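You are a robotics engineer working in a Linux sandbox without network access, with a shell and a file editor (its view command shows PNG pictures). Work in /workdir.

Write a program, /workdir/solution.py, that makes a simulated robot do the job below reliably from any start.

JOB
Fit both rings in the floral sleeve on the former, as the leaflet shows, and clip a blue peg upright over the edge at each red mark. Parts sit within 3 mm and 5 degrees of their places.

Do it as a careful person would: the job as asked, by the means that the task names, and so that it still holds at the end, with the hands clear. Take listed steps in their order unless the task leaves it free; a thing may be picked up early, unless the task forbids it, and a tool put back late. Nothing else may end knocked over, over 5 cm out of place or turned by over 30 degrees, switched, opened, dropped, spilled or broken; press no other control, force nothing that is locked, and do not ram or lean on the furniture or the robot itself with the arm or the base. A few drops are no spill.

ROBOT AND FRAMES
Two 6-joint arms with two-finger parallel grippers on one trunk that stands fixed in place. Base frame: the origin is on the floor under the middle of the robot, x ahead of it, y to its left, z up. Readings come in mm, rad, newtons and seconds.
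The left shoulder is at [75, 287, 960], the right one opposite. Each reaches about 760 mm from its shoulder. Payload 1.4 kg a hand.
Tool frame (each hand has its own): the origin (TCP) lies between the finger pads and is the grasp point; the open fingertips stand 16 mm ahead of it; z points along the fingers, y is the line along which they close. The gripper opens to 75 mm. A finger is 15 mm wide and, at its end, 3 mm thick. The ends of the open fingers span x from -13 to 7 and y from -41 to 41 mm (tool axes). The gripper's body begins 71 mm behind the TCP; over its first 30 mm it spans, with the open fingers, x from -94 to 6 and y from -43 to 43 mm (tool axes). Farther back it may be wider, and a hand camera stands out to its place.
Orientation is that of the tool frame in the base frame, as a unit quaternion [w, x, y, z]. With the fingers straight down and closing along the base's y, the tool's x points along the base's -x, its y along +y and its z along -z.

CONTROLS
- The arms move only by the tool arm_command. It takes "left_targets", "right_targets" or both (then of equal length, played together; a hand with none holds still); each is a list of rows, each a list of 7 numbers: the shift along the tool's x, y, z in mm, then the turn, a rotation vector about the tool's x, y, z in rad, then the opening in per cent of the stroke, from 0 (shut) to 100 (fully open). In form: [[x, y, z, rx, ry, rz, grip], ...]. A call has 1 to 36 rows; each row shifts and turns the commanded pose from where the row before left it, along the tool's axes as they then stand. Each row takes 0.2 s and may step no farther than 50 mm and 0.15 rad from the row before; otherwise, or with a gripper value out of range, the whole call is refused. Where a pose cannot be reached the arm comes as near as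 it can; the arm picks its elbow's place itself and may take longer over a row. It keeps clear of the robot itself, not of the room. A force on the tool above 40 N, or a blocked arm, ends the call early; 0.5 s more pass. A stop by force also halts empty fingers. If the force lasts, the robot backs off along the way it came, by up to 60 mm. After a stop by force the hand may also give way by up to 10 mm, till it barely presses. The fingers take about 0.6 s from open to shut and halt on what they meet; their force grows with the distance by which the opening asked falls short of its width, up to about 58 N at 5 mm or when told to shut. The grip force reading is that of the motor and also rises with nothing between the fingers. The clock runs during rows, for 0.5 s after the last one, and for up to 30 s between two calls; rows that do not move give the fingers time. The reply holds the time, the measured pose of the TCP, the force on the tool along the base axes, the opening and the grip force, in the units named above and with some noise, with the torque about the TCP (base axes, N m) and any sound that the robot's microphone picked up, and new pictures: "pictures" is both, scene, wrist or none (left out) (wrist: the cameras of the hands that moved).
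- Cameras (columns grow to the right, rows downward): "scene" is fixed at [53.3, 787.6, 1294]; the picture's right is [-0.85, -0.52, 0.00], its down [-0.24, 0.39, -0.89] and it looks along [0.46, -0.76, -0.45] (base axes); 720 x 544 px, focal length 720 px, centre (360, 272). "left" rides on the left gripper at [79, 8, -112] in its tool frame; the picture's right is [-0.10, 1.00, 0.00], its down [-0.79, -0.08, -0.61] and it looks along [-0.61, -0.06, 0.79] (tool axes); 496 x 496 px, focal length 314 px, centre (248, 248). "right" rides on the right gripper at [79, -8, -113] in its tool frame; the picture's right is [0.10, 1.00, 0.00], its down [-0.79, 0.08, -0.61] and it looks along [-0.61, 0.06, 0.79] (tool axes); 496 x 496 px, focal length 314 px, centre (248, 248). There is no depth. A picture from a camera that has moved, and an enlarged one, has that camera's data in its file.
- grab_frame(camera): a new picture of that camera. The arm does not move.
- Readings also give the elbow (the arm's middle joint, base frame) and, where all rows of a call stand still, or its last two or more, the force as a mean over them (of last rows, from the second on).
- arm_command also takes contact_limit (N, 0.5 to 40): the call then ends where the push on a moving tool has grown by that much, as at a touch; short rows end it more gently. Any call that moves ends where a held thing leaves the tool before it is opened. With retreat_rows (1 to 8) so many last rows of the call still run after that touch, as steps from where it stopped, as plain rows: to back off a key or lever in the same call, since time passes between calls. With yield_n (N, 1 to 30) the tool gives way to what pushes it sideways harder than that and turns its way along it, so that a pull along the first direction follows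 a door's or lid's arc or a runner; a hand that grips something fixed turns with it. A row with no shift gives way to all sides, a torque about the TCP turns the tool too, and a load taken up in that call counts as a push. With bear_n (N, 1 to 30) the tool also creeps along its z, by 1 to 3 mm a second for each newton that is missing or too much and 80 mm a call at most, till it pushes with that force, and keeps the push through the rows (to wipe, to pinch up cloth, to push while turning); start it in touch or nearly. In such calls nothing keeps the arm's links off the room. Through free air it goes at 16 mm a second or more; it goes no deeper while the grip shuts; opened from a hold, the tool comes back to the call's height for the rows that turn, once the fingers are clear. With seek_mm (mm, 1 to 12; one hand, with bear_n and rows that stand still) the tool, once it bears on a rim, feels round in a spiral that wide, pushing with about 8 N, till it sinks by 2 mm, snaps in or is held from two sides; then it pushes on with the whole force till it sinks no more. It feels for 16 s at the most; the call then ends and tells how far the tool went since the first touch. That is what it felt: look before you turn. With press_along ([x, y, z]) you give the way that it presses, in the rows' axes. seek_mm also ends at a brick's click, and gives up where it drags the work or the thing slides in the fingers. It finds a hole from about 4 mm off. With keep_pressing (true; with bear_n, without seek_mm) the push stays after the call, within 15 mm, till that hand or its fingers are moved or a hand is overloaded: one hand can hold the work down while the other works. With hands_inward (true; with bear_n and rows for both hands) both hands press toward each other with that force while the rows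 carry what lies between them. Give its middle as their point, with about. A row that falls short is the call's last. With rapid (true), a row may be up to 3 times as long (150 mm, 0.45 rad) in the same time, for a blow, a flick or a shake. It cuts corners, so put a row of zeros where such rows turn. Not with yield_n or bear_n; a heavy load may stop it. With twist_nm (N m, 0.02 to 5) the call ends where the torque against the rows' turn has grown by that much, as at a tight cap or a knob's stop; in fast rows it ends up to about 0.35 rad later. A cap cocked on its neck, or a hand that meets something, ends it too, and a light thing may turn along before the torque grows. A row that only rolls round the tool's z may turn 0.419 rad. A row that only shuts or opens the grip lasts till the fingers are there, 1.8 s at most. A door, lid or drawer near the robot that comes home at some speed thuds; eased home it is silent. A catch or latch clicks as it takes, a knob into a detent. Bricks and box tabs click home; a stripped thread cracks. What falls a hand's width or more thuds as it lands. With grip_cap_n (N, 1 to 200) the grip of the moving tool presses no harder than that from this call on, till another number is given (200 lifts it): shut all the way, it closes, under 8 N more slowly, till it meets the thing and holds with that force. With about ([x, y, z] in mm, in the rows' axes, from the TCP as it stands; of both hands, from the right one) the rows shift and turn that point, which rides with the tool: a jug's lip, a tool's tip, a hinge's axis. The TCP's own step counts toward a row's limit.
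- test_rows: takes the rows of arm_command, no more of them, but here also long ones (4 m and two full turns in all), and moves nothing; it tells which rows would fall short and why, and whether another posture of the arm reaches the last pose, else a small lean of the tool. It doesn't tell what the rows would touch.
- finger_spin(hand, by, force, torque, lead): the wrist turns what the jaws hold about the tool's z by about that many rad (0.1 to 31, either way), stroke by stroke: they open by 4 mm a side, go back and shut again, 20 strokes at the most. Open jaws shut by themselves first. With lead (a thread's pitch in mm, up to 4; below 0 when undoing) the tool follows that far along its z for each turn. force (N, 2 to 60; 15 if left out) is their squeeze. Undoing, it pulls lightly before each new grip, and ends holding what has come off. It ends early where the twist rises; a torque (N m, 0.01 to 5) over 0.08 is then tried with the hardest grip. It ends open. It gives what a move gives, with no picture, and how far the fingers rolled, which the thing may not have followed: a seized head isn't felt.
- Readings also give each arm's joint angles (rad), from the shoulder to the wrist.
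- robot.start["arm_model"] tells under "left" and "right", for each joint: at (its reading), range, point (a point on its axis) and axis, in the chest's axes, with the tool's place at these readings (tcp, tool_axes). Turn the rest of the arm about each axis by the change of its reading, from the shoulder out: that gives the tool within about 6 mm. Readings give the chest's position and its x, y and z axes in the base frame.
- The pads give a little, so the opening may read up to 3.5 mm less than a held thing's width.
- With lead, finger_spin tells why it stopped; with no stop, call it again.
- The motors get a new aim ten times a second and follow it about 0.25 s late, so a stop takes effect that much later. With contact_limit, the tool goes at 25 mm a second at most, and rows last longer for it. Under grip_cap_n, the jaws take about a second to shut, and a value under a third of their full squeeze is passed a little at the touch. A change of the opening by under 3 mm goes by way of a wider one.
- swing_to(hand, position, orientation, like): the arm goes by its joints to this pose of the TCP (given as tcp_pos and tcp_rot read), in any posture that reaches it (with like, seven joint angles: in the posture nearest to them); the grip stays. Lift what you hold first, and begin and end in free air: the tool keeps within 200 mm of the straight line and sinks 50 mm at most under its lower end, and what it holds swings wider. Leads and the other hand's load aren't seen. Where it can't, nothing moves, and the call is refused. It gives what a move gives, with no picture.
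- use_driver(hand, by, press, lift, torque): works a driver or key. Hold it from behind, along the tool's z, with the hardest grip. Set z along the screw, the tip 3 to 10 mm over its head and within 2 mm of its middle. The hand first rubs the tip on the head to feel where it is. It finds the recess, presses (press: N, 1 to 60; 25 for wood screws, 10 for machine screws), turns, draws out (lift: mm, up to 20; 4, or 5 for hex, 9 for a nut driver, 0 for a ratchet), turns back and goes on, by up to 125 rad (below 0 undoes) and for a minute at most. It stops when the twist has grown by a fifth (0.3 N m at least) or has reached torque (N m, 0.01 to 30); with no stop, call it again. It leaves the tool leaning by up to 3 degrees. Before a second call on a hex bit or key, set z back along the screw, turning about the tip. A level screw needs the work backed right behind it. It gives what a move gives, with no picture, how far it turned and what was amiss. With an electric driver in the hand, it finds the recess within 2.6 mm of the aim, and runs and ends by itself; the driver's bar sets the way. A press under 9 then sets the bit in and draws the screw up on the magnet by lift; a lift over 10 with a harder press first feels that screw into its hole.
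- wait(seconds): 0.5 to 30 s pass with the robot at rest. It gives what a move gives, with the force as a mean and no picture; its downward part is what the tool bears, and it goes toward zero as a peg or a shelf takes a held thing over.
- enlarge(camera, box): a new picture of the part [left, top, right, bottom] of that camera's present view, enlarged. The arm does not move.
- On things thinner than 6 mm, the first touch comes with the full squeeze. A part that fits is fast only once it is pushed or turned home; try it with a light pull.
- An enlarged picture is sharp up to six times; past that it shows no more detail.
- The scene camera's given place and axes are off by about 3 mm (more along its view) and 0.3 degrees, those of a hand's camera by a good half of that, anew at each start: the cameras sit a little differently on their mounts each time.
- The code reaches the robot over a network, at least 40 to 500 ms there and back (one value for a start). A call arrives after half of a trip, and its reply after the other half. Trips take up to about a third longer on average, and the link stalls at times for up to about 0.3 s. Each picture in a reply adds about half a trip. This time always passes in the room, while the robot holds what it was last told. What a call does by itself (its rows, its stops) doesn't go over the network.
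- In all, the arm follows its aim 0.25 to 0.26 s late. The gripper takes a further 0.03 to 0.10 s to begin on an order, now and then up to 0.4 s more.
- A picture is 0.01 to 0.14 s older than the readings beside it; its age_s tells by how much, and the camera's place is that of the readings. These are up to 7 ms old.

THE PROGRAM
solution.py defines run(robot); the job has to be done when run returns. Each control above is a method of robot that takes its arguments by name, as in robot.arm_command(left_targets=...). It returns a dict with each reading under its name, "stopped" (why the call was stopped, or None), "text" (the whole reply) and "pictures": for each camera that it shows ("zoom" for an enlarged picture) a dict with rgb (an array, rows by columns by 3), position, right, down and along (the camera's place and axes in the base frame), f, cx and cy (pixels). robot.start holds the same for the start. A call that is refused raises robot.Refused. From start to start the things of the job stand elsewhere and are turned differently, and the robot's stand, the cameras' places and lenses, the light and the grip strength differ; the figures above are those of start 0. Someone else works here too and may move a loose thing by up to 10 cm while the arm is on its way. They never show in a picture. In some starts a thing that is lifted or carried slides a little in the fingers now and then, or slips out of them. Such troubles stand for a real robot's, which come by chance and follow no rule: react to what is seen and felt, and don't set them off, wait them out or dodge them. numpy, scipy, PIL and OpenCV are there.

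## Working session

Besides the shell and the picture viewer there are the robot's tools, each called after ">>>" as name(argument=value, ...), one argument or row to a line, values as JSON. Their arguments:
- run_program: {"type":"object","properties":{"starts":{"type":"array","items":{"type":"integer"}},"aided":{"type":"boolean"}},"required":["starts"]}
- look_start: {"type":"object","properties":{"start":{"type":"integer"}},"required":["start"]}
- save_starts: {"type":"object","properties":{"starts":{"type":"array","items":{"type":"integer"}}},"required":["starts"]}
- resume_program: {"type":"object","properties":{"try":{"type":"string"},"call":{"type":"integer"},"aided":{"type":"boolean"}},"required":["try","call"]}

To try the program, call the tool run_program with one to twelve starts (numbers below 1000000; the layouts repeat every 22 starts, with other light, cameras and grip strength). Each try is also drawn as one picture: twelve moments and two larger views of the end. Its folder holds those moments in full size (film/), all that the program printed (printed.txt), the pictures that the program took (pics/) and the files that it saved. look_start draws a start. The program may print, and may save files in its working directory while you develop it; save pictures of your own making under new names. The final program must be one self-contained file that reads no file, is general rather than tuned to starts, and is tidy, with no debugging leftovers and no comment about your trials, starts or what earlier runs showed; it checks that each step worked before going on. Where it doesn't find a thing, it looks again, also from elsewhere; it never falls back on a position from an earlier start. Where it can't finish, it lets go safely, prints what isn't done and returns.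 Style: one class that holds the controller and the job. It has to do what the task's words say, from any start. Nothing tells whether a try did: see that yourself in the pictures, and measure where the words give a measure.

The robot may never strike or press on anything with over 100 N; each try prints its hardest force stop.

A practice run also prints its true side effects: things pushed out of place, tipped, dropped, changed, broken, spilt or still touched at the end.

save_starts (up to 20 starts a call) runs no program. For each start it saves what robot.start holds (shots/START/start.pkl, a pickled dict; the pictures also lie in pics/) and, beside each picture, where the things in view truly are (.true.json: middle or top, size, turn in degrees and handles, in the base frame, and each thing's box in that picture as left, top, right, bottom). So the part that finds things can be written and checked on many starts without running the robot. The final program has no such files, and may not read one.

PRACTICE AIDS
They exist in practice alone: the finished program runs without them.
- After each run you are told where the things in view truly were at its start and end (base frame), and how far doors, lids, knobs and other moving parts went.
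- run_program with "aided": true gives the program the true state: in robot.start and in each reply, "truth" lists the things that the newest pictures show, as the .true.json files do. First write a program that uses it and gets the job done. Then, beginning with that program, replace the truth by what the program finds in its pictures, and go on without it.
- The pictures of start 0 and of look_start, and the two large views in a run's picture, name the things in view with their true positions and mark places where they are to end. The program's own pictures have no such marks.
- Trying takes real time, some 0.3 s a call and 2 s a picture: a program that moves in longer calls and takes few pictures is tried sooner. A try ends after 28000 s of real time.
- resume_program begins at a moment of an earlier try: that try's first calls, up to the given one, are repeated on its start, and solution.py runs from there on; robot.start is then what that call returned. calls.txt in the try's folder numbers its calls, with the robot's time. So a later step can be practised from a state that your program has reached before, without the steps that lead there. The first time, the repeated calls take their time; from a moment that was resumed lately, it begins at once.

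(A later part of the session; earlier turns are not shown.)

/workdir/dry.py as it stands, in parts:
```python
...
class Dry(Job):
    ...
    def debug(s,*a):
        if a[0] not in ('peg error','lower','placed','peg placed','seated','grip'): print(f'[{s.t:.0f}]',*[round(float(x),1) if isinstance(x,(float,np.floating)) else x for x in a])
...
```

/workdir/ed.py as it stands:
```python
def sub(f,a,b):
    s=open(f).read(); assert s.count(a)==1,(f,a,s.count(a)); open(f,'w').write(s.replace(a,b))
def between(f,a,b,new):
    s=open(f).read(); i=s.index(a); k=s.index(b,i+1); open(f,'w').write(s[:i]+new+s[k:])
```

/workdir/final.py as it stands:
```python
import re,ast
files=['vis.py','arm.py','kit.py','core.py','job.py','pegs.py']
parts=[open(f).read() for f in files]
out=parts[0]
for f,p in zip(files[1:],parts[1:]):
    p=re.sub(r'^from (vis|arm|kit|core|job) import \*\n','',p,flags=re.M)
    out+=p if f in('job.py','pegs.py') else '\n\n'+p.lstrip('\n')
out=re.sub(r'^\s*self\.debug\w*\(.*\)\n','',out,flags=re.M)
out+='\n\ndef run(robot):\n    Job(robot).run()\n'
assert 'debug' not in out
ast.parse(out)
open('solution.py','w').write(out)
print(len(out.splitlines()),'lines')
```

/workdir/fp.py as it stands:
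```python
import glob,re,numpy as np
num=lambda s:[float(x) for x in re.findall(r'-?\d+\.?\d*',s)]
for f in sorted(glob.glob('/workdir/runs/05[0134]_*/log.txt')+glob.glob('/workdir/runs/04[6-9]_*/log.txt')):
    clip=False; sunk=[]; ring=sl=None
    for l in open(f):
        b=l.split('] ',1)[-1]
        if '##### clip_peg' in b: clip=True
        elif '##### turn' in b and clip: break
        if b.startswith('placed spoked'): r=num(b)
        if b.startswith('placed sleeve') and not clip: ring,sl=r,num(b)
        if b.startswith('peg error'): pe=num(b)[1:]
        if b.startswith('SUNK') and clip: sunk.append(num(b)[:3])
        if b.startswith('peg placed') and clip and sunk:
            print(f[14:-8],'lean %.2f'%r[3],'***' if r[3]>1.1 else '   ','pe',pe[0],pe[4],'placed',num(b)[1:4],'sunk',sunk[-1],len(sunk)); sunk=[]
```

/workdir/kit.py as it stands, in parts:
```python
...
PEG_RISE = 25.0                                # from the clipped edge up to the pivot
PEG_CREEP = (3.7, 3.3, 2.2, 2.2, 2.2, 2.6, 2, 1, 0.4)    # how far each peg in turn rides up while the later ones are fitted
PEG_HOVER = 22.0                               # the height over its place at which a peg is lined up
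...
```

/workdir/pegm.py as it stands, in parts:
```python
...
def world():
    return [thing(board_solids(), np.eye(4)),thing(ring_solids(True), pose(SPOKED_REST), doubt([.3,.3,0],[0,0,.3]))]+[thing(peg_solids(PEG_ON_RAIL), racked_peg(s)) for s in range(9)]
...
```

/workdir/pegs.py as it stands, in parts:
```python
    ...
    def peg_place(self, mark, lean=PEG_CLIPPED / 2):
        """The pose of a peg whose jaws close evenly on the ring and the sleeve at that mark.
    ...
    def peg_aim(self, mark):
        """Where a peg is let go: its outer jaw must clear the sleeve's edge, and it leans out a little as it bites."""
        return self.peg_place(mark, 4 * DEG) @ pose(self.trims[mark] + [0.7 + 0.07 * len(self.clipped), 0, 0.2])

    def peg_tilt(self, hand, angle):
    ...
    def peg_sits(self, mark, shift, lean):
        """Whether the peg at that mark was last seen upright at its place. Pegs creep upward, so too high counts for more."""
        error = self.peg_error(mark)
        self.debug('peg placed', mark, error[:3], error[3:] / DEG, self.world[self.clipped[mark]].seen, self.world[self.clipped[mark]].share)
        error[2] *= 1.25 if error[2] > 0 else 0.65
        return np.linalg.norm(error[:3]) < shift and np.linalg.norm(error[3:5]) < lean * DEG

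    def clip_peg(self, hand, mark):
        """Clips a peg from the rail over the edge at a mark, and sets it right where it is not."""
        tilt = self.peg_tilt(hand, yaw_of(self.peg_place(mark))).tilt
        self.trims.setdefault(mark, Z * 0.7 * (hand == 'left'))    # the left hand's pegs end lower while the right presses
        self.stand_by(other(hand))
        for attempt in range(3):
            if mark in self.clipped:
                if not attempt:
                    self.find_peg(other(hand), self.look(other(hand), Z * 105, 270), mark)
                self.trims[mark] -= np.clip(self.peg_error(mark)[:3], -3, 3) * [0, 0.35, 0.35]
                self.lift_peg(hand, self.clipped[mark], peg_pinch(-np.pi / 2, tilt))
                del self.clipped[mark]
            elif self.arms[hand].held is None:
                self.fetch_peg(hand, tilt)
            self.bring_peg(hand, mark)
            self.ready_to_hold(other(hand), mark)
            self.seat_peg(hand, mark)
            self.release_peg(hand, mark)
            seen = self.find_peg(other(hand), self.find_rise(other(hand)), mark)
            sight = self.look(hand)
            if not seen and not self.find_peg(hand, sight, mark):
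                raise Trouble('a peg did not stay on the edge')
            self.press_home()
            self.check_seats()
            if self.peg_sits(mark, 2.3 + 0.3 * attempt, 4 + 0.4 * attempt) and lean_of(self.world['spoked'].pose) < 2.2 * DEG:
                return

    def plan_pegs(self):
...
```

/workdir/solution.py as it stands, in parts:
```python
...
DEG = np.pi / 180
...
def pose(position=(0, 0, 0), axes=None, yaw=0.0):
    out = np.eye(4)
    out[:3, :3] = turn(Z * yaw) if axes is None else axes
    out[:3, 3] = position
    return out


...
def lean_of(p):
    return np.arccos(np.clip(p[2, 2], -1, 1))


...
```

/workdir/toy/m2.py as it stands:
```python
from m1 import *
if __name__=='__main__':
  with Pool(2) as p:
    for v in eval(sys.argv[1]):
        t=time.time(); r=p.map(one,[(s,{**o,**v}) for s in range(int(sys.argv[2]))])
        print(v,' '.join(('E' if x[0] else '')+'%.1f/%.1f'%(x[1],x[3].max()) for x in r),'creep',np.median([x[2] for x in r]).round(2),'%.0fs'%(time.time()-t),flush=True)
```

```bash
cd /workdir && sed -i '/placed sleeve/d' fp.py && python3 fp.py | sort -k3 -n | cut -c1-130
```

```text
048_start9 lean 0.20     pe -0.82 -0.01 placed [-0.62, -0.69, -0.83] sunk [0.7, -0.9, -0.0] 1
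053_start63 lean 0.22     pe -0.05 0.19 placed [-0.45, 0.22, 1.57] sunk [-0.1, -0.8, 0.6] 1
054_start80 lean 0.23     pe -0.36 -0.11 placed [-0.36, 0.16, -0.15] sunk [-0.5, -1.1, 0.4] 1
046_start12 lean 0.25     pe 0.66 -0.07 placed [0.28, 1.96, -0.17] sunk [-2.0, -0.0, -1.0] 5
050_start29 lean 0.25     pe -1.24 0.16 placed [0.19, -0.11, -0.55] sunk [-0.2, -1.5, -0.1] 1
051_start33 lean 0.25     pe -0.63 0.05 placed [0.06, 0.78, -1.51] sunk [-0.6, -0.7, -0.5] 1
051_start26 lean 0.27     pe 0.18 -0.23 placed [-0.7, 0.63, 1.24] sunk [-0.1, -0.6, 0.3] 1
054_start77 lean 0.27     pe -0.69 0.11 placed [-0.03, 0.52, -1.83] sunk [-0.5, -1.5, -0.3] 2
048_start11 lean 0.28     pe 0.34 0.08 placed [-0.5, 0.21, -1.08] sunk [-0.4, -0.4, -0.6] 3
053_start45 lean 0.28     pe 0.21 -0.04 placed [0.37, 0.08, 1.32] sunk [-0.1, -1.5, 1.0] 3
053_start57 lean 0.28     pe -0.66 -0.15 placed [-0.54, 0.22, 0.05] sunk [-0.2, -1.4, -0.8] 1
049_start16 lean 0.29     pe -0.64 -0.01 placed [-0.24, 1.05, -1.04] sunk [-0.6, -1.7, -0.8] 1
046_start12 lean 0.30     pe 0.66 -0.07 placed [0.05, 1.5, -2.13] sunk [-1.5, 0.6, -0.7] 1
051_start37 lean 0.31     pe -1.13 0.12 placed [-0.52, 0.23, 0.1] sunk [-0.3, -1.0, -0.7] 2
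047_start12 lean 0.33     pe 0.15 -0.33 placed [0.09, 0.96, 0.27] sunk [-1.0, 0.2, 0.9] 4
050_start40 lean 0.34     pe -1.08 0.28 placed [0.09, -0.5, -0.09] sunk [0.9, -0.9, 0.5] 2
053_start62 lean 0.34     pe -0.02 0.02 placed [-0.52, 0.55, 0.23] sunk [0.2, -0.2, 0.8] 3
054_start84 lean 0.36     pe -0.22 0.18 placed [-0.73, -1.04, -0.62] sunk [1.0, -0.3, 0.4] 1
046_start14 lean 0.37     pe -0.63 0.18 placed [0.12, -0.72, -1.79] sunk [0.2, -1.6, -1.2] 1
053_start36 lean 0.37     pe -0.53 0.06 placed [0.1, -0.71, -0.5] sunk [0.5, -1.0, -0.1] 1
047_start14 lean 0.38     pe -0.65 0.17 placed [-0.16, -0.67, 1.1] sunk [-0.1, -0.8, 1.7] 1
054_start67 lean 0.39     pe -0.36 0.1 placed [0.28, -0.44, -1.29] sunk [0.5, -0.5, -0.7] 1
051_start29 lean 0.40     pe -0.18 0.04 placed [0.18, -0.42, -1.09] sunk [0.0, -1.1, -0.5] 1
054_start66 lean 0.41     pe -0.72 0.01 placed [0.33, -0.07, -0.72] sunk [-0.4, -1.3, -0.3] 1
049_start1 lean 0.42     pe -1.1 -0.04 placed [-0.09, -0.47, -0.8] sunk [0.8, -2.0, 0.3] 1
051_start34 lean 0.42     pe 0.15 0.0 placed [-0.86, 0.78, -1.84] sunk [-0.6, -0.8, -0.2] 1
046_start6 lean 0.44     pe -0.73 0.3 placed [-0.25, 1.0, -1.24] sunk [-0.8, -1.3, -1.2] 1
049_start14 lean 0.44     pe -0.29 0.1 placed [-0.05, 0.21, 0.02] sunk [-0.0, -0.7, -0.0] 1
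053_start31 lean 0.46     pe -0.02 -0.11 placed [-0.3, -0.1, 0.04] sunk [-0.0, -0.7, 0.2] 1
053_start38 lean 0.48     pe 0.37 -0.01 placed [-0.38, 1.15, -1.25] sunk [-0.7, 0.2, -0.4] 1
053_start44 lean 0.48     pe -0.25 -0.07 placed [-0.67, -0.32, 0.83] sunk [-0.5, -1.3, 1.2] 2
050_start27 lean 0.49     pe -0.17 0.11 placed [0.02, 0.37, -0.01] sunk [-0.3, -0.9, 1.0] 1
050_start30 lean 0.50     pe -0.75 -0.09 placed [-0.29, -0.63, -0.93] sunk [0.8, -1.1, -0.3] 1
053_start52 lean 0.50     pe -1.14 0.31 placed [-0.55, 0.39, -1.42] sunk [0.2, -0.7, -0.5] 3
054_start47 lean 0.50     pe -0.54 -0.18 placed [-0.48, -0.08, 1.28] sunk [0.4, -1.1, 0.6] 1
051_start28 lean 0.51     pe 0.01 -0.04 placed [0.1, -0.17, 0.47] sunk [-0.1, -0.9, 0.5] 1
054_start68 lean 0.52     pe -0.16 0.1 placed [-0.76, 0.37, 0.67] sunk [-0.1, -1.1, 0.4] 1
054_start83 lean 0.53     pe -0.58 -0.06 placed [-0.2, -0.86, 0.83] sunk [0.6, -1.5, 0.5] 1
048_start0 lean 0.54     pe -0.16 0.15 placed [-0.73, -0.53, -1.23] sunk [-0.0, -0.9, -0.9] 2
051_start32 lean 0.54     pe -0.36 -0.18 placed [-0.5, -0.32, -0.18] sunk [0.9, -1.4, 0.5] 5
054_start78 lean 0.55     pe -0.46 0.02 placed [-0.08, 0.4, -1.16] sunk [0.0, -0.3, 0.0] 3
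047_start6 lean 0.56     pe -0.44 0.06 placed [0.17, 0.63, -1.3] sunk [-0.6, -0.9, -1.5] 1
050_start37 lean 0.56     pe -0.73 0.12 placed [-0.11, 0.94, -0.32] sunk [-0.3, 0.7, -1.0] 3
050_start39 lean 0.57     pe -0.2 -0.24 placed [-0.25, 0.14, 0.54] sunk [0.2, -1.9, -0.5] 1
050_start41 lean 0.60     pe -0.89 -0.26 placed [-0.6, -0.18, 0.94] sunk [0.0, -1.7, 0.7] 1
054_start70 lean 0.62     pe -0.09 -0.13 placed [0.25, -0.11, 1.09] sunk [0.6, -0.6, 1.0] 2
048_start2 lean 0.64     pe -0.71 0.28 placed [-0.71, -0.95, 0.64] sunk [0.2, 0.6, 0.6] 2
051_start46 lean 0.64     pe -0.28 0.2 placed [-0.78, -0.76, 0.72] sunk [0.4, -0.7, -0.3] 1
050_start35 lean 0.65     pe 0.1 0.03 placed [-0.24, -0.26, 0.53] sunk [0.5, -0.4, 0.3] 2
046_start10 lean 0.77     pe 0.14 -0.26 placed [-0.18, -0.38, -1.75] sunk [0.5, -0.7, -1.0] 1
054_start69 lean 0.77     pe 0.71 -0.37 placed [-0.9, 0.19, 1.32] sunk [-0.1, -0.2, 0.1] 1
047_start10 lean 0.85     pe 0.15 -0.11 placed [-0.2, -0.56, -1.59] sunk [-0.1, -0.9, -0.7] 1
053_start47 lean 1.95 *** pe -0.25 0.01 placed [-0.24, 0.15, 0.8] sunk [0.4, -1.4, 0.6] 1
054_start75 lean 1.96 *** pe 0.21 0.07 placed [-0.56, 1.08, -0.62] sunk [-0.1, -0.5, 0.1] 1
049_start3 lean 2.48 *** pe -0.14 -0.03 placed [-0.64, -0.12, 0.92] sunk [0.4, -0.7, -0.1] 1
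053_start45 lean 2.65 *** pe -0.11 -0.21 placed [-0.02, 0.35, -1.8] sunk [0.2, 0.0, -0.4] 3
```

```bash
cd /workdir && cat > e2.py <<'E'
from ed import *
sub('kit.py','PEG_CREEP = (3.7, 3.3,','PEG_CREEP = (4.3, 3.3,')
sub('pegs.py','''        return self.peg_place(mark, 4 * DEG) @ pose(self.trims[mark] + [0.7 + 0.07 * len(self.clipped), 0, 0.2])
''','''        outward = np.interp(len(self.clipped), (0, 1, 8), (0.4, 0.75, 1.25))
        return self.peg_place(mark, 4 * DEG) @ pose(self.trims[mark] + [outward, 0, 0.2])
''')
sub('pegs.py','''            if self.peg_sits(mark, 2.3 + 0.3 * attempt, 4 + 0.4 * attempt) and lean_of(self.world['spoked'].pose) < 2.2 * DEG:
                return
''','''            self.debug('ring lean', lean_of(self.world['spoked'].pose) / DEG)
            if lean_of(self.world['spoked'].pose) > (1.05 + 0.15 * len(self.clipped)) * DEG:
                self.debug('TROUBLE tipped ring', self.peg_sits(mark, 3, 5))
                self.trims[mark][0] -= 0.4    # takes the inner jaw farther from the ring, which the peg holds tipped
            elif self.peg_sits(mark, 2.3 + 0.3 * attempt, 4 + 0.4 * attempt):
                return
''')
E
python3 e2.py && python3 final.py && cp solution.py final_try.py && python3 -m pyflakes solution.py 2>&1 | head; python3 build.py m2.py && timeout 300 python3 dry.py 04 2>&1 | tail -2
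```

```text
2057 lines
python3.13: No module named pyflakes
Done.
time 621.7000000000006 looks 116 calls 223 cpu 8.244487083000001
```

>>> run_program(
  starts=[75,89,90,91,93,95,97,98,102,104,105,107],
  aided=true,
)

```text
start 75: the program ran to its end; ended at 527 s after 473 calls; force stops 0; side effects: none; picture: runs/055_start75/film.png
truly, at the start (base frame, mm): plain ring middle [479.0, 235.0, 767.0], turned -90.0 degrees; floral sleeve middle [584.0, 80.0, 807.0], turned -90.0 degrees; spoked ring middle [579.0, -350.0, 773.0], turned -90.0 degrees; blue peg middle [412.0, -246.0, 806.0], turned 0.0 degrees; blue peg middle [412.0, -277.0, 806.0], turned 0.0 degrees; blue peg middle [412.0, -308.0, 806.0], turned 0.0 degrees; blue peg middle [412.0, -339.0, 806.0], turned 0.0 degrees; blue peg middle [412.0, -370.0, 806.0], turned 0.0 degrees; blue peg middle [412.0, -401.0, 806.0], turned 0.0 degrees; blue peg middle [412.0, -432.0, 806.0], turned 0.0 degrees; blue peg middle [412.0, -463.0, 806.0], turned 0.0 degrees; blue peg middle [412.0, -494.0, 806.0], turned 0.0 degrees; blue peg lever middle [404.0, -494.0, 803.0], turned to 9.7 degrees (shut 0.0, open 15.0); blue peg lever middle [404.0, -246.0, 803.0], turned to 9.7 degrees (shut 0.0, open 15.0); blue peg lever middle [404.0, -463.0, 803.0], turned to 9.7 degrees (shut 0.0, open 15.0); blue peg lever middle [404.0, -432.0, 803.0], turned to 9.7 degrees (shut 0.0, open 15.0)
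truly, at the end (base frame, mm): floral sleeve middle [583.0, -110.0, 829.0], turned -1.0 degrees; spoked ring middle [584.0, -110.0, 890.0], turned 30.0 degrees; blue peg middle [412.0, -246.0, 807.0], turned 0.0 degrees; blue peg middle [412.0, -277.0, 807.0], turned 0.0 degrees; blue peg middle [412.0, -308.0, 807.0], turned 0.0 degrees; blue peg middle [412.0, -339.0, 807.0], turned 0.0 degrees; blue peg middle [574.0, -43.0, 909.0], turned 100.0 degrees; blue peg middle [618.0, -53.0, 908.0], turned 63.0 degrees; blue peg middle [657.0, -85.0, 906.0], turned 104.0 degrees; blue peg middle [656.0, -136.0, 904.0], turned 44.0 degrees; blue peg middle [623.0, -177.0, 903.0], turned -121.0 degrees; blue peg lever middle [575.0, -49.0, 903.0], turned to 7.9 degrees (shut 0.0, open 15.0); blue peg lever middle [404.0, -339.0, 804.0], turned to 9.2 degrees (shut 0.0, open 15.0); blue peg lever middle [404.0, -308.0, 804.0], turned to 9.2 degrees (shut 0.0, open 15.0); blue peg lever middle [404.0, -277.0, 804.0], turned to 9.2 degrees (shut 0.0, open 15.0); blue peg lever middle [404.0, -246.0, 804.0], turned to 9.2 degrees (shut 0.0, open 15.0)
truly, parts that move: blue peg lever turns from 0 (shut) to 15 (open) degrees: 9.7 at the start, 9.5 to 9.7 on the way, 9.5 at the end; blue peg lever turns from 0 (shut) to 15 (open) degrees: 9.7 at the start, 9.5 to 9.7 on the way, 9.5 at the end; blue peg lever turns from 0 (shut) to 15 (open) degrees: 9.7 at the start, 9.5 to 9.7 on the way, 9.5 at the end; blue peg lever turns from 0 (shut) to 15 (open) degrees: 9.7 at the start, 9.5 to 9.7 on the way, 9.5 at the end; blue peg lever turns from 0 (shut) to 15 (open) degrees: 9.7 at the start, 9.5 to 9.7 on the way, 9.5 at the end; blue peg lever turns from 0 (shut) to 15 (open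) degrees: 9.7 at the start, 9.6 to 9.7 on the way, 9.6 at the end; blue peg lever turns from 0 (shut) to 15 (open) degrees: 9.7 at the start, 9.5 to 9.7 on the way, 9.5 at the end; blue peg lever turns from 0 (shut) to 15 (open) degrees: 9.7 at the start, 9.6 to 9.7 on the way, 9.6 at the end
clip_peg: a peg is not in its place
clip_peg: a peg is not in its place
clip_peg: a peg is not in its place
clip_peg: a peg is not in its place
The job is given up.
Not done: the peg at mark 8 sits amiss; the peg at mark 9 sits amiss; mark 1 has no peg; mark 2 has no peg; mark 3 has no peg; mark 4 has no peg.

start 89: the program ran to its end; ended at 747 s after 584 calls; force stops 0; side effects: none; picture: runs/055_start89/film.png
truly, at the start (base frame, mm): plain ring middle [579.0, 285.0, 767.0], turned -90.0 degrees; floral sleeve middle [684.0, 130.0, 807.0], turned -90.0 degrees; spoked ring middle [679.0, -300.0, 773.0], turned -90.0 degrees; blue peg middle [512.0, -196.0, 806.0], turned 0.0 degrees; blue peg middle [512.0, -227.0, 806.0], turned 0.0 degrees; blue peg middle [512.0, -258.0, 806.0], turned 0.0 degrees; blue peg middle [512.0, -289.0, 806.0], turned 0.0 degrees; blue peg middle [512.0, -320.0, 806.0], turned 0.0 degrees; blue peg middle [512.0, -351.0, 806.0], turned 0.0 degrees; blue peg middle [512.0, -382.0, 806.0], turned 0.0 degrees; blue peg middle [512.0, -413.0, 806.0], turned 0.0 degrees; blue peg middle [512.0, -444.0, 806.0], turned 0.0 degrees; blue peg lever middle [504.0, -444.0, 803.0], turned to 9.7 degrees (shut 0.0, open 15.0); blue peg lever middle [504.0, -413.0, 803.0], turned to 9.7 degrees (shut 0.0, open 15.0); blue peg lever middle [504.0, -382.0, 803.0], turned to 9.7 degrees (shut 0.0, open 15.0); blue peg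 lever middle [504.0, -351.0, 803.0], turned to 9.7 degrees (shut 0.0, open 15.0)
truly, at the end (base frame, mm): floral sleeve middle [684.0, -58.0, 830.0], turned -121.0 degrees; spoked ring middle [685.0, -59.0, 888.0], turned -86.0 degrees; blue peg middle [620.0, -14.0, 904.0], turned 61.0 degrees; blue peg middle [664.0, 17.0, 904.0], turned 73.0 degrees; blue peg middle [718.0, 11.0, 905.0], turned 60.0 degrees; blue peg middle [755.0, -27.0, 906.0], turned -15.0 degrees; blue peg middle [759.0, -80.0, 904.0], turned 42.0 degrees; blue peg middle [729.0, -123.0, 905.0], turned -117.0 degrees; blue peg middle [678.0, -137.0, 907.0], turned 163.0 degrees; blue peg middle [628.0, -114.0, 907.0], turned 118.0 degrees; blue peg middle [606.0, -67.0, 906.0], turned 86.0 degrees; blue peg lever middle [626.0, -19.0, 901.0], turned to 13.9 degrees (shut 0.0, open 15.0); blue peg lever middle [666.0, 9.0, 901.0], turned to 13.3 degrees (shut 0.0, open 15.0); blue peg lever middle [634.0, -109.0, 904.0], turned to 11.8 degrees (shut 0.0, open 15.0); blue peg lever middle [679.0, -129.0, 904.0], turned to 10.8 degrees (shut 0.0, open 15.0); blue peg lever middle [614.0, -66.0, 903.0], turned to 12.9 degrees (shut 0.0, open 15.0)
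truly, parts that move: blue peg lever turns from 0 (shut) to 15 (open) degrees: 9.7 at the start, 9.5 to 9.7 on the way, 9.5 at the end; blue peg lever turns from 0 (shut) to 15 (open) degrees: 9.7 at the start, 9.5 to 9.7 on the way, 9.5 at the end; blue peg lever turns from 0 (shut) to 15 (open) degrees: 9.7 at the start, 9.5 to 9.7 on the way, 9.5 at the end; blue peg lever turns from 0 (shut) to 15 (open) degrees: 9.7 at the start, 9.5 to 9.7 on the way, 9.5 at the end; blue peg lever turns from 0 (shut) to 15 (open) degrees: 9.7 at the start, 9.6 to 9.7 on the way, 9.6 at the end; blue peg lever turns from 0 (shut) to 15 (open) degrees: 9.7 at the start, 9.6 to 9.7 on the way, 9.6 at the end; blue peg lever turns from 0 (shut) to 15 (open) degrees: 9.7 at the start, 9.6 to 9.7 on the way, 9.6 at the end; blue peg lever turns from 0 (shut) to 15 (open) degrees: 9.7 at the start, 9.5 to 9.7 on the way, 9.5 at the end
Not done: the peg at mark 3 sits amiss.

start 90: the program ran to its end; ended at 718 s after 521 calls; force stops 0; side effects: none; picture: runs/055_start90/film.png
truly, at the start (base frame, mm): plain ring middle [529.0, 335.0, 767.0], turned -90.0 degrees; floral sleeve middle [634.0, 180.0, 807.0], turned -90.0 degrees; spoked ring middle [629.0, -250.0, 773.0], turned -90.0 degrees; blue peg middle [462.0, -146.0, 806.0], turned 0.0 degrees; blue peg middle [462.0, -177.0, 806.0], turned 0.0 degrees; blue peg middle [462.0, -208.0, 806.0], turned 0.0 degrees; blue peg middle [462.0, -239.0, 806.0], turned 0.0 degrees; blue peg middle [462.0, -270.0, 806.0], turned 0.0 degrees; blue peg middle [462.0, -301.0, 806.0], turned 0.0 degrees; blue peg middle [462.0, -332.0, 806.0], turned 0.0 degrees; blue peg middle [462.0, -363.0, 806.0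], turned 0.0 degrees; blue peg middle [462.0, -394.0, 806.0], turned 0.0 degrees; blue peg lever middle [454.0, -394.0, 803.0], turned to 9.7 degrees (shut 0.0, open 15.0); blue peg lever middle [454.0, -363.0, 803.0], turned to 9.7 degrees (shut 0.0, open 15.0); blue peg lever middle [454.0, -146.0, 803.0], turned to 9.7 degrees (shut 0.0, open 15.0); blue peg lever middle [454.0, -332.0, 803.0], turned to 9.7 degrees (shut 0.0, open 15.0)
truly, at the end (base frame, mm): floral sleeve middle [635.0, -8.0, 830.0], turned -130.0 degrees; spoked ring middle [635.0, -9.0, 888.0], turned -91.0 degrees; blue peg middle [575.0, -59.0, 905.0], turned -24.0 degrees; blue peg middle [707.0, -37.0, 904.0], turned 54.0 degrees; blue peg middle [623.0, 68.0, 905.0], turned 157.0 degrees; blue peg middle [575.0, 41.0, 905.0], turned 59.0 degrees; blue peg middle [674.0, 58.0, 906.0], turned 30.0 degrees; blue peg middle [708.0, 16.0, 906.0], turned -22.0 degrees; blue peg middle [674.0, -76.0, 906.0], turned -149.0 degrees; blue peg middle [621.0, -86.0, 906.0], turned 7.0 degrees; blue peg middle [556.0, -10.0, 906.0], turned 90.0 degrees; blue peg lever middle [581.0, 36.0, 902.0], turned to 13.0 degrees (shut 0.0, open 15.0); blue peg lever middle [624.0, 60.0, 903.0], turned to 12.6 degrees (shut 0.0, open 15.0); blue peg lever middle [564.0, -10.0, 903.0], turned to 12.2 degrees (shut 0.0, open 15.0); blue peg lever middle [623.0, -78.0, 903.0], turned to 10.1 degrees (shut 0.0, open 15.0); blue peg lever middle [581.0, -54.0, 902.0], turned to 11.4 degrees (shut 0.0, open 15.0)
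truly, parts that move: blue peg lever turns from 0 (shut) to 15 (open) degrees: 9.7 at the start, 9.6 to 9.7 on the way, 9.6 at the end; blue peg lever turns from 0 (shut) to 15 (open) degrees: 9.7 at the start, 9.6 to 9.7 on the way, 9.6 at the end; blue peg lever turns from 0 (shut) to 15 (open) degrees: 9.7 at the start, 9.5 to 9.7 on the way, 9.5 at the end; blue peg lever turns from 0 (shut) to 15 (open) degrees: 9.7 at the start, 9.6 to 9.7 on the way, 9.6 at the end; blue peg lever turns from 0 (shut) to 15 (open) degrees: 9.7 at the start, 9.6 to 9.7 on the way, 9.6 at the end; blue peg lever turns from 0 (shut) to 15 (open) degrees: 9.7 at the start, 9.5 to 9.7 on the way, 9.5 at the end; blue peg lever turns from 0 (shut) to 15 (open) degrees: 9.7 at the start, 9.5 to 9.7 on the way, 9.5 at the end; blue peg lever turns from 0 (shut) to 15 (open) degrees: 9.7 at the start, 9.5 to 9.7 on the way, 9.5 at the end
clip_peg: a peg does not get down over the edge
Done.

start 91: the program ran to its end; ended at 1027 s after 563 calls; force stops 0; side effects: none; picture: runs/055_start91/film.png
truly, at the start (base frame, mm): plain ring middle [429.0, 235.0, 767.0], turned -90.0 degrees; floral sleeve middle [534.0, 80.0, 807.0], turned -90.0 degrees; spoked ring middle [529.0, -350.0, 773.0], turned -90.0 degrees; blue peg middle [362.0, -246.0, 806.0], turned 0.0 degrees; blue peg middle [362.0, -277.0, 806.0], turned 0.0 degrees; blue peg middle [362.0, -308.0, 806.0], turned 0.0 degrees; blue peg middle [362.0, -339.0, 806.0], turned 0.0 degrees; blue peg middle [362.0, -370.0, 806.0], turned 0.0 degrees; blue peg middle [362.0, -401.0, 806.0], turned 0.0 degrees; blue peg middle [362.0, -432.0, 806.0], turned 0.0 degrees; blue peg middle [362.0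, -463.0, 806.0], turned 0.0 degrees; blue peg middle [362.0, -494.0, 806.0], turned 0.0 degrees; blue peg lever middle [354.0, -494.0, 803.0], turned to 9.7 degrees (shut 0.0, open 15.0); blue peg lever middle [354.0, -463.0, 803.0], turned to 9.7 degrees (shut 0.0, open 15.0); blue peg lever middle [354.0, -432.0, 803.0], turned to 9.7 degrees (shut 0.0, open 15.0); blue peg lever middle [354.0, -401.0, 803.0], turned to 9.7 degrees (shut 0.0, open 15.0)
truly, at the end (base frame, mm): floral sleeve middle [533.0, -108.0, 830.0], turned -131.0 degrees; spoked ring middle [533.0, -109.0, 888.0], turned -91.0 degrees; blue peg middle [473.0, -158.0, 907.0], turned 84.0 degrees; blue peg middle [605.0, -138.0, 906.0], turned 6.0 degrees; blue peg middle [521.0, -31.0, 905.0], turned 161.0 degrees; blue peg middle [474.0, -57.0, 907.0], turned 45.0 degrees; blue peg middle [573.0, -42.0, 907.0], turned -3.0 degrees; blue peg middle [606.0, -83.0, 906.0], turned -29.0 degrees; blue peg middle [570.0, -177.0, 906.0], turned -135.0 degrees; blue peg middle [518.0, -185.0, 907.0], turned 161.0 degrees; blue peg middle [454.0, -107.0, 906.0], turned 29.0 degrees; blue peg lever middle [523.0, -39.0, 903.0], turned to 12.7 degrees (shut 0.0, open 15.0); blue peg lever middle [480.0, -62.0, 904.0], turned to 12.3 degrees (shut 0.0, open 15.0); blue peg lever middle [479.0, -153.0, 904.0], turned to 10.5 degrees (shut 0.0, open 15.0); blue peg lever middle [519.0, -177.0, 904.0], turned to 9.5 degrees (shut 0.0, open 15.0); blue peg lever middle [569.0, -49.0, 905.0], turned to 11.0 degrees (shut 0.0, open 15.0)
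truly, parts that move: blue peg lever turns from 0 (shut) to 15 (open) degrees: 9.7 at the start, 9.7 to 9.7 on the way, 9.7 at the end; blue peg lever turns from 0 (shut) to 15 (open) degrees: 9.7 at the start, 9.7 to 9.7 on the way, 9.7 at the end; blue peg lever turns from 0 (shut) to 15 (open) degrees: 9.7 at the start, 9.6 to 9.7 on the way, 9.6 at the end; blue peg lever turns from 0 (shut) to 15 (open) degrees: 9.7 at the start, 9.6 to 9.7 on the way, 9.6 at the end; blue peg lever turns from 0 (shut) to 15 (open) degrees: 9.7 at the start, 9.5 to 9.7 on the way, 9.5 at the end; blue peg lever turns from 0 (shut) to 15 (open) degrees: 9.7 at the start, 9.5 to 9.7 on the way, 9.5 at the end; blue peg lever turns from 0 (shut) to 15 (open) degrees: 9.7 at the start, 9.5 to 9.7 on the way, 9.5 at the end; blue peg lever turns from 0 (shut) to 15 (open) degrees: 9.7 at the start, 9.5 to 9.7 on the way, 9.5 at the end
clip_peg: a peg does not get down over the edge
Not done: the peg at mark 2 sits amiss.

start 93: the program ran to its end; ended at 858 s after 596 calls; force stops 0; side effects: none; picture: runs/055_start93/film.png
truly, at the start (base frame, mm): plain ring middle [529.0, 285.0, 767.0], turned -90.0 degrees; floral sleeve middle [634.0, 130.0, 807.0], turned -90.0 degrees; spoked ring middle [629.0, -300.0, 773.0], turned -90.0 degrees; blue peg middle [462.0, -196.0, 806.0], turned 0.0 degrees; blue peg middle [462.0, -227.0, 806.0], turned 0.0 degrees; blue peg middle [462.0, -258.0, 806.0], turned 0.0 degrees; blue peg middle [462.0, -289.0, 806.0], turned 0.0 degrees; blue peg middle [462.0, -320.0, 806.0], turned 0.0 degrees; blue peg middle [462.0, -351.0, 806.0], turned 0.0 degrees; blue peg middle [462.0, -382.0, 806.0], turned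 0.0 degrees; blue peg middle [462.0, -413.0, 806.0], turned 0.0 degrees; blue peg middle [462.0, -444.0, 806.0], turned 0.0 degrees; blue peg lever middle [454.0, -444.0, 803.0], turned to 9.7 degrees (shut 0.0, open 15.0); blue peg lever middle [454.0, -413.0, 803.0], turned to 9.7 degrees (shut 0.0, open 15.0); blue peg lever middle [454.0, -382.0, 803.0], turned to 9.7 degrees (shut 0.0, open 15.0); blue peg lever middle [454.0, -351.0, 803.0], turned to 9.7 degrees (shut 0.0, open 15.0)
truly, at the end (base frame, mm): floral sleeve middle [634.0, -59.0, 830.0], turned -131.0 degrees; spoked ring middle [635.0, -59.0, 888.0], turned -91.0 degrees; blue peg middle [575.0, -8.0, 904.0], turned 58.0 degrees; blue peg middle [622.0, 18.0, 906.0], turned 37.0 degrees; blue peg middle [673.0, 8.0, 906.0], turned -8.0 degrees; blue peg middle [708.0, -33.0, 907.0], turned -51.0 degrees; blue peg middle [707.0, -86.0, 904.0], turned -100.0 degrees; blue peg middle [672.0, -127.0, 906.0], turned -149.0 degrees; blue peg middle [620.0, -136.0, 905.0], turned 164.0 degrees; blue peg middle [575.0, -110.0, 905.0], turned 125.0 degrees; blue peg middle [556.0, -60.0, 906.0], turned 94.0 degrees; blue peg lever middle [582.0, -13.0, 902.0], turned to 13.4 degrees (shut 0.0, open 15.0); blue peg lever middle [623.0, 10.0, 904.0], turned to 12.1 degrees (shut 0.0, open 15.0); blue peg lever middle [581.0, -104.0, 902.0], turned to 11.7 degrees (shut 0.0, open 15.0); blue peg lever middle [621.0, -128.0, 902.0], turned to 10.4 degrees (shut 0.0, open 15.0); blue peg lever middle [564.0, -60.0, 904.0], turned to 12.0 degrees (shut 0.0, open 15.0)
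truly, parts that move: blue peg lever turns from 0 (shut) to 15 (open) degrees: 9.7 at the start, 9.5 to 9.7 on the way, 9.5 at the end; blue peg lever turns from 0 (shut) to 15 (open) degrees: 9.7 at the start, 9.5 to 9.7 on the way, 9.5 at the end; blue peg lever turns from 0 (shut) to 15 (open) degrees: 9.7 at the start, 9.5 to 9.7 on the way, 9.5 at the end; blue peg lever turns from 0 (shut) to 15 (open) degrees: 9.7 at the start, 9.5 to 9.7 on the way, 9.5 at the end; blue peg lever turns from 0 (shut) to 15 (open) degrees: 9.7 at the start, 9.5 to 9.7 on the way, 9.5 at the end; blue peg lever turns from 0 (shut) to 15 (open) degrees: 9.7 at the start, 9.5 to 9.7 on the way, 9.5 at the end; blue peg lever turns from 0 (shut) to 15 (open) degrees: 9.7 at the start, 9.5 to 9.7 on the way, 9.5 at the end; blue peg lever turns from 0 (shut) to 15 (open) degrees: 9.7 at the start, 9.5 to 9.7 on the way, 9.5 at the end
Not done: the peg at mark 2 sits amiss.

start 95: the program ran to its end; ended at 869 s after 536 calls; force stops 0; side effects: none; picture: runs/055_start95/film.png
truly, at the start (base frame, mm): plain ring middle [529.0, 385.0, 767.0], turned -90.0 degrees; floral sleeve middle [634.0, 230.0, 807.0], turned -90.0 degrees; spoked ring middle [629.0, -200.0, 773.0], turned -90.0 degrees; blue peg middle [462.0, -96.0, 806.0], turned 0.0 degrees; blue peg middle [462.0, -127.0, 806.0], turned 0.0 degrees; blue peg middle [462.0, -158.0, 806.0], turned 0.0 degrees; blue peg middle [462.0, -189.0, 806.0], turned 0.0 degrees; blue peg middle [462.0, -220.0, 806.0], turned 0.0 degrees; blue peg middle [462.0, -251.0, 806.0], turned 0.0 degrees; blue peg middle [462.0, -282.0, 806.0], turned 0.0 degrees; blue peg middle [462.0, -313.0, 806.0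], turned 0.0 degrees; blue peg middle [462.0, -344.0, 806.0], turned 0.0 degrees; blue peg lever middle [454.0, -344.0, 803.0], turned to 9.7 degrees (shut 0.0, open 15.0); blue peg lever middle [454.0, -96.0, 803.0], turned to 9.7 degrees (shut 0.0, open 15.0); blue peg lever middle [454.0, -313.0, 803.0], turned to 9.7 degrees (shut 0.0, open 15.0); blue peg lever middle [454.0, -127.0, 803.0], turned to 9.7 degrees (shut 0.0, open 15.0)
truly, at the end (base frame, mm): plain ring middle [635.0, 41.0, 775.0], turned -148.0 degrees; floral sleeve middle [634.0, 41.0, 830.0], turned -130.0 degrees; spoked ring middle [635.0, 41.0, 888.0], turned -90.0 degrees; blue peg middle [575.0, -10.0, 906.0], turned -9.0 degrees; blue peg middle [707.0, 14.0, 905.0], turned 59.0 degrees; blue peg middle [623.0, 118.0, 906.0], turned 159.0 degrees; blue peg middle [574.0, 91.0, 906.0], turned 57.0 degrees; blue peg middle [673.0, 109.0, 906.0], turned 24.0 degrees; blue peg middle [707.0, 68.0, 904.0], turned 86.0 degrees; blue peg middle [673.0, -27.0, 908.0], turned 16.0 degrees; blue peg middle [621.0, -36.0, 906.0], turned 2.0 degrees; blue peg middle [556.0, 41.0, 906.0], turned -79.0 degrees; blue peg lever middle [581.0, 86.0, 904.0], turned to 12.6 degrees (shut 0.0, open 15.0); blue peg lever middle [623.0, -28.0, 904.0], turned to 10.4 degrees (shut 0.0, open 15.0); blue peg lever middle [624.0, 110.0, 903.0], turned to 12.0 degrees (shut 0.0, open 15.0); blue peg lever middle [581.0, -5.0, 903.0], turned to 12.0 degrees (shut 0.0, open 15.0)
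truly, parts that move: blue peg lever turns from 0 (shut) to 15 (open) degrees: 9.7 at the start, 9.5 to 9.7 on the way, 9.5 at the end; blue peg lever turns from 0 (shut) to 15 (open) degrees: 9.7 at the start, 9.5 to 9.7 on the way, 9.5 at the end; blue peg lever turns from 0 (shut) to 15 (open) degrees: 9.7 at the start, 9.5 to 9.7 on the way, 9.5 at the end; blue peg lever turns from 0 (shut) to 15 (open) degrees: 9.7 at the start, 9.5 to 9.7 on the way, 9.5 at the end; blue peg lever turns from 0 (shut) to 15 (open) degrees: 9.7 at the start, 9.5 to 9.7 on the way, 9.5 at the end; blue peg lever turns from 0 (shut) to 15 (open) degrees: 9.7 at the start, 9.5 to 9.7 on the way, 9.5 at the end; blue peg lever turns from 0 (shut) to 15 (open) degrees: 9.7 at the start, 9.6 to 9.7 on the way, 9.6 at the end; blue peg lever turns from 0 (shut) to 15 (open) degrees: 9.7 at the start, 9.5 to 9.7 on the way, 9.5 at the end
Not done: the peg at mark 8 sits amiss.

start 97: the program ran to its end; ended at 760 s after 525 calls; force stops 0; side effects: none; picture: runs/055_start97/film.png
truly, at the start (base frame, mm): plain ring middle [479.0, 235.0, 767.0], turned -90.0 degrees; floral sleeve middle [584.0, 80.0, 807.0], turned -90.0 degrees; spoked ring middle [579.0, -350.0, 773.0], turned -90.0 degrees; blue peg middle [412.0, -246.0, 806.0], turned 0.0 degrees; blue peg middle [412.0, -277.0, 806.0], turned 0.0 degrees; blue peg middle [412.0, -308.0, 806.0], turned 0.0 degrees; blue peg middle [412.0, -339.0, 806.0], turned 0.0 degrees; blue peg middle [412.0, -370.0, 806.0], turned 0.0 degrees; blue peg middle [412.0, -401.0, 806.0], turned 0.0 degrees; blue peg middle [412.0, -432.0, 806.0], turned 0.0 degrees; blue peg middle [412.0, -463.0, 806.0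], turned 0.0 degrees; blue peg middle [412.0, -494.0, 806.0], turned 0.0 degrees; blue peg lever middle [404.0, -494.0, 803.0], turned to 9.7 degrees (shut 0.0, open 15.0); blue peg lever middle [404.0, -463.0, 803.0], turned to 9.7 degrees (shut 0.0, open 15.0); blue peg lever middle [404.0, -432.0, 803.0], turned to 9.7 degrees (shut 0.0, open 15.0); blue peg lever middle [404.0, -401.0, 803.0], turned to 9.7 degrees (shut 0.0, open 15.0)
truly, at the end (base frame, mm): floral sleeve middle [584.0, -109.0, 830.0], turned -130.0 degrees; spoked ring middle [584.0, -110.0, 888.0], turned -91.0 degrees; blue peg middle [525.0, -59.0, 904.0], turned 53.0 degrees; blue peg middle [571.0, -33.0, 904.0], turned 61.0 degrees; blue peg middle [625.0, -43.0, 907.0], turned 13.0 degrees; blue peg middle [657.0, -84.0, 906.0], turned -39.0 degrees; blue peg middle [657.0, -138.0, 905.0], turned -8.0 degrees; blue peg middle [622.0, -178.0, 906.0], turned -146.0 degrees; blue peg middle [569.0, -186.0, 905.0], turned 151.0 degrees; blue peg middle [525.0, -160.0, 905.0], turned 77.0 degrees; blue peg middle [506.0, -110.0, 905.0], turned 64.0 degrees; blue peg lever middle [573.0, -41.0, 901.0], turned to 12.7 degrees (shut 0.0, open 15.0); blue peg lever middle [531.0, -64.0, 901.0], turned to 12.5 degrees (shut 0.0, open 15.0); blue peg lever middle [531.0, -155.0, 902.0], turned to 10.9 degrees (shut 0.0, open 15.0); blue peg lever middle [621.0, -50.0, 904.0], turned to 11.5 degrees (shut 0.0, open 15.0); blue peg lever middle [514.0, -110.0, 903.0], turned to 11.2 degrees (shut 0.0, open 15.0)
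truly, parts that move: blue peg lever turns from 0 (shut) to 15 (open) degrees: 9.7 at the start, 9.5 to 9.7 on the way, 9.5 at the end; blue peg lever turns from 0 (shut) to 15 (open) degrees: 9.7 at the start, 9.5 to 9.7 on the way, 9.5 at the end; blue peg lever turns from 0 (shut) to 15 (open) degrees: 9.7 at the start, 9.5 to 9.7 on the way, 9.5 at the end; blue peg lever turns from 0 (shut) to 15 (open) degrees: 9.7 at the start, 9.5 to 9.7 on the way, 9.5 at the end; blue peg lever turns from 0 (shut) to 15 (open) degrees: 9.7 at the start, 9.5 to 9.7 on the way, 9.5 at the end; blue peg lever turns from 0 (shut) to 15 (open) degrees: 9.7 at the start, 9.5 to 9.7 on the way, 9.5 at the end; blue peg lever turns from 0 (shut) to 15 (open) degrees: 9.7 at the start, 9.5 to 9.7 on the way, 9.5 at the end; blue peg lever turns from 0 (shut) to 15 (open) degrees: 9.7 at the start, 9.5 to 9.7 on the way, 9.5 at the end
Done.

start 98: the program ran to its end; ended at 744 s after 536 calls; force stops 0; side effects: none; picture: runs/055_start98/film.png
truly, at the start (base frame, mm): plain ring middle [429.0, 235.0, 767.0], turned -90.0 degrees; floral sleeve middle [534.0, 80.0, 807.0], turned -90.0 degrees; spoked ring middle [529.0, -350.0, 773.0], turned -90.0 degrees; blue peg middle [362.0, -246.0, 806.0], turned 0.0 degrees; blue peg middle [362.0, -277.0, 806.0], turned 0.0 degrees; blue peg middle [362.0, -308.0, 806.0], turned 0.0 degrees; blue peg middle [362.0, -339.0, 806.0], turned 0.0 degrees; blue peg middle [362.0, -370.0, 806.0], turned 0.0 degrees; blue peg middle [362.0, -401.0, 806.0], turned 0.0 degrees; blue peg middle [362.0, -432.0, 806.0], turned 0.0 degrees; blue peg middle [362.0, -463.0, 806.0], turned 0.0 degrees; blue peg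 middle [362.0, -494.0, 806.0], turned 0.0 degrees; blue peg lever middle [354.0, -494.0, 803.0], turned to 9.7 degrees (shut 0.0, open 15.0); blue peg lever middle [354.0, -463.0, 803.0], turned to 9.7 degrees (shut 0.0, open 15.0); blue peg lever middle [354.0, -432.0, 803.0], turned to 9.7 degrees (shut 0.0, open 15.0); blue peg lever middle [354.0, -401.0, 803.0], turned to 9.7 degrees (shut 0.0, open 15.0)
truly, at the end (base frame, mm): floral sleeve middle [535.0, -108.0, 830.0], turned -131.0 degrees; spoked ring middle [535.0, -109.0, 888.0], turned -91.0 degrees; blue peg middle [475.0, -159.0, 905.0], turned 100.0 degrees; blue peg middle [607.0, -138.0, 905.0], turned 37.0 degrees; blue peg middle [522.0, -32.0, 905.0], turned 135.0 degrees; blue peg middle [476.0, -57.0, 906.0], turned 52.0 degrees; blue peg middle [575.0, -42.0, 906.0], turned -12.0 degrees; blue peg middle [608.0, -84.0, 906.0], turned -36.0 degrees; blue peg middle [572.0, -177.0, 905.0], turned -144.0 degrees; blue peg middle [520.0, -185.0, 905.0], turned 157.0 degrees; blue peg middle [456.0, -109.0, 906.0], turned 13.0 degrees; blue peg lever middle [482.0, -62.0, 904.0], turned to 12.7 degrees (shut 0.0, open 15.0); blue peg lever middle [523.0, -40.0, 903.0], turned to 13.0 degrees (shut 0.0, open 15.0); blue peg lever middle [481.0, -154.0, 903.0], turned to 11.1 degrees (shut 0.0, open 15.0); blue peg lever middle [521.0, -178.0, 902.0], turned to 10.0 degrees (shut 0.0, open 15.0); blue peg lever middle [464.0, -109.0, 903.0], turned to 12.1 degrees (shut 0.0, open 15.0)
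truly, parts that move: blue peg lever turns from 0 (shut) to 15 (open) degrees: 9.7 at the start, 9.6 to 9.7 on the way, 9.6 at the end; blue peg lever turns from 0 (shut) to 15 (open) degrees: 9.7 at the start, 9.6 to 9.7 on the way, 9.6 at the end; blue peg lever turns from 0 (shut) to 15 (open) degrees: 9.7 at the start, 9.6 to 9.7 on the way, 9.6 at the end; blue peg lever turns from 0 (shut) to 15 (open) degrees: 9.7 at the start, 9.6 to 9.7 on the way, 9.6 at the end; blue peg lever turns from 0 (shut) to 15 (open) degrees: 9.7 at the start, 9.5 to 9.7 on the way, 9.5 at the end; blue peg lever turns from 0 (shut) to 15 (open) degrees: 9.7 at the start, 9.5 to 9.7 on the way, 9.5 at the end; blue peg lever turns from 0 (shut) to 15 (open) degrees: 9.7 at the start, 9.5 to 9.7 on the way, 9.5 at the end; blue peg lever turns from 0 (shut) to 15 (open) degrees: 9.7 at the start, 9.5 to 9.7 on the way, 9.5 at the end
Done.

start 102: the program ran to its end; ended at 776 s after 619 calls; force stops 0; side effects: none; picture: runs/055_start102/film.png
truly, at the start (base frame, mm): plain ring middle [579.0, 235.0, 767.0], turned -90.0 degrees; floral sleeve middle [684.0, 80.0, 807.0], turned -90.0 degrees; spoked ring middle [679.0, -350.0, 773.0], turned -90.0 degrees; blue peg middle [512.0, -246.0, 806.0], turned 0.0 degrees; blue peg middle [512.0, -277.0, 806.0], turned 0.0 degrees; blue peg middle [512.0, -308.0, 806.0], turned 0.0 degrees; blue peg middle [512.0, -401.0, 806.0], turned 0.0 degrees; blue peg middle [512.0, -432.0, 806.0], turned 0.0 degrees; blue peg middle [512.0, -463.0, 806.0], turned 0.0 degrees; blue peg lever middle [504.0, -494.0, 803.0], turned to 9.7 degrees (shut 0.0, open 15.0); blue peg lever middle [504.0, -463.0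, 803.0], turned to 9.7 degrees (shut 0.0, open 15.0); blue peg lever middle [504.0, -432.0, 803.0], turned to 9.7 degrees (shut 0.0, open 15.0); blue peg lever middle [504.0, -401.0, 803.0], turned to 9.7 degrees (shut 0.0, open 15.0); blue peg lever middle [504.0, -370.0, 803.0], turned to 9.7 degrees (shut 0.0, open 15.0); blue peg lever middle [504.0, -339.0, 803.0], turned to 9.7 degrees (shut 0.0, open 15.0); blue peg lever middle [504.0, -246.0, 803.0], turned to 9.7 degrees (shut 0.0, open 15.0)
truly, at the end (base frame, mm): floral sleeve middle [683.0, -111.0, 830.0], turned -127.0 degrees; spoked ring middle [683.0, -111.0, 888.0], turned -86.0 degrees; blue peg middle [618.0, -67.0, 904.0], turned 66.0 degrees; blue peg middle [662.0, -36.0, 905.0], turned 55.0 degrees; blue peg middle [716.0, -41.0, 906.0], turned 101.0 degrees; blue peg middle [753.0, -79.0, 907.0], turned 28.0 degrees; blue peg middle [758.0, -131.0, 906.0], turned 37.0 degrees; blue peg middle [728.0, -175.0, 906.0], turned -142.0 degrees; blue peg middle [676.0, -189.0, 905.0], turned 25.0 degrees; blue peg middle [628.0, -167.0, 907.0], turned -32.0 degrees; blue peg middle [604.0, -118.0, 905.0], turned -82.0 degrees; blue peg lever middle [633.0, -162.0, 904.0], turned to 11.4 degrees (shut 0.0, open 15.0); blue peg lever middle [625.0, -71.0, 902.0], turned to 13.5 degrees (shut 0.0, open 15.0); blue peg lever middle [664.0, -44.0, 902.0], turned to 12.5 degrees (shut 0.0, open 15.0); blue peg lever middle [677.0, -181.0, 903.0], turned to 10.9 degrees (shut 0.0, open 15.0); blue peg lever middle [612.0, -118.0, 903.0], turned to 12.8 degrees (shut 0.0, open 15.0)
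truly, parts that move: blue peg lever turns from 0 (shut) to 15 (open) degrees: 9.7 at the start, 9.5 to 9.7 on the way, 9.5 at the end; blue peg lever turns from 0 (shut) to 15 (open) degrees: 9.7 at the start, 9.5 to 9.7 on the way, 9.5 at the end; blue peg lever turns from 0 (shut) to 15 (open) degrees: 9.7 at the start, 9.5 to 9.7 on the way, 9.5 at the end; blue peg lever turns from 0 (shut) to 15 (open) degrees: 9.7 at the start, 9.5 to 9.7 on the way, 9.5 at the end; blue peg lever turns from 0 (shut) to 15 (open) degrees: 9.7 at the start, 9.5 to 9.7 on the way, 9.5 at the end; blue peg lever turns from 0 (shut) to 15 (open) degrees: 9.7 at the start, 9.5 to 9.7 on the way, 9.5 at the end; blue peg lever turns from 0 (shut) to 15 (open) degrees: 9.7 at the start, 9.5 to 9.7 on the way, 9.5 at the end; blue peg lever turns from 0 (shut) to 15 (open) degrees: 9.7 at the start, 9.5 to 9.7 on the way, 9.5 at the end
Not done: the peg at mark 4 sits amiss.

start 104: the program ran to its end; ended at 794 s after 583 calls; force stops 0; side effects: none; picture: runs/055_start104/film.png
truly, at the start (base frame, mm): plain ring middle [579.0, 385.0, 767.0], turned -90.0 degrees; floral sleeve middle [779.0, 231.0, 807.0], turned -98.0 degrees; spoked ring middle [679.0, -200.0, 773.0], turned -90.0 degrees; blue peg middle [512.0, -96.0, 806.0], turned 0.0 degrees; blue peg middle [512.0, -127.0, 806.0], turned 0.0 degrees; blue peg middle [512.0, -158.0, 806.0], turned 0.0 degrees; blue peg middle [512.0, -189.0, 806.0], turned 0.0 degrees; blue peg middle [512.0, -220.0, 806.0], turned 0.0 degrees; blue peg middle [512.0, -251.0, 806.0], turned 0.0 degrees; blue peg middle [512.0, -282.0, 806.0], turned 0.0 degrees; blue peg middle [512.0, -313.0,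 806.0], turned 0.0 degrees; blue peg middle [512.0, -344.0, 806.0], turned 0.0 degrees; blue peg lever middle [504.0, -344.0, 803.0], turned to 9.7 degrees (shut 0.0, open 15.0); blue peg lever middle [504.0, -313.0, 803.0], turned to 9.7 degrees (shut 0.0, open 15.0); blue peg lever middle [504.0, -96.0, 803.0], turned to 9.7 degrees (shut 0.0, open 15.0); blue peg lever middle [504.0, -282.0, 803.0], turned to 9.7 degrees (shut 0.0, open 15.0)
truly, at the end (base frame, mm): floral sleeve middle [685.0, 42.0, 830.0], turned -140.0 degrees; spoked ring middle [685.0, 41.0, 888.0], turned -91.0 degrees; blue peg middle [625.0, -9.0, 905.0], turned 114.0 degrees; blue peg middle [757.0, 13.0, 905.0], turned 51.0 degrees; blue peg middle [671.0, 118.0, 906.0], turned 150.0 degrees; blue peg middle [625.0, 92.0, 906.0], turned 58.0 degrees; blue peg middle [723.0, 109.0, 905.0], turned -12.0 degrees; blue peg middle [758.0, 67.0, 906.0], turned -28.0 degrees; blue peg middle [723.0, -27.0, 906.0], turned -143.0 degrees; blue peg middle [670.0, -36.0, 905.0], turned 156.0 degrees; blue peg middle [606.0, 40.0, 904.0], turned 89.0 degrees; blue peg lever middle [631.0, 87.0, 903.0], turned to 12.4 degrees (shut 0.0, open 15.0); blue peg lever middle [673.0, 110.0, 903.0], turned to 12.2 degrees (shut 0.0, open 15.0); blue peg lever middle [614.0, 40.0, 901.0], turned to 12.6 degrees (shut 0.0, open 15.0); blue peg lever middle [719.0, 102.0, 902.0], turned to 12.0 degrees (shut 0.0, open 15.0); blue peg lever middle [631.0, -4.0, 902.0], turned to 11.2 degrees (shut 0.0, open 15.0)
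truly, parts that move: blue peg lever turns from 0 (shut) to 15 (open) degrees: 9.7 at the start, 9.6 to 9.7 on the way, 9.6 at the end; blue peg lever turns from 0 (shut) to 15 (open) degrees: 9.7 at the start, 9.6 to 9.7 on the way, 9.6 at the end; blue peg lever turns from 0 (shut) to 15 (open) degrees: 9.7 at the start, 9.5 to 9.7 on the way, 9.5 at the end; blue peg lever turns from 0 (shut) to 15 (open) degrees: 9.7 at the start, 9.5 to 9.7 on the way, 9.5 at the end; blue peg lever turns from 0 (shut) to 15 (open) degrees: 9.7 at the start, 9.5 to 9.7 on the way, 9.5 at the end; blue peg lever turns from 0 (shut) to 15 (open) degrees: 9.7 at the start, 9.5 to 9.7 on the way, 9.5 at the end; blue peg lever turns from 0 (shut) to 15 (open) degrees: 9.7 at the start, 9.5 to 9.7 on the way, 9.5 at the end; blue peg lever turns from 0 (shut) to 15 (open) degrees: 9.7 at the start, 9.5 to 9.7 on the way, 9.5 at the end
Done.

start 105: the program ran to its end; ended at 950 s after 731 calls; force stops 0; side effects: none; picture: runs/055_start105/film.png
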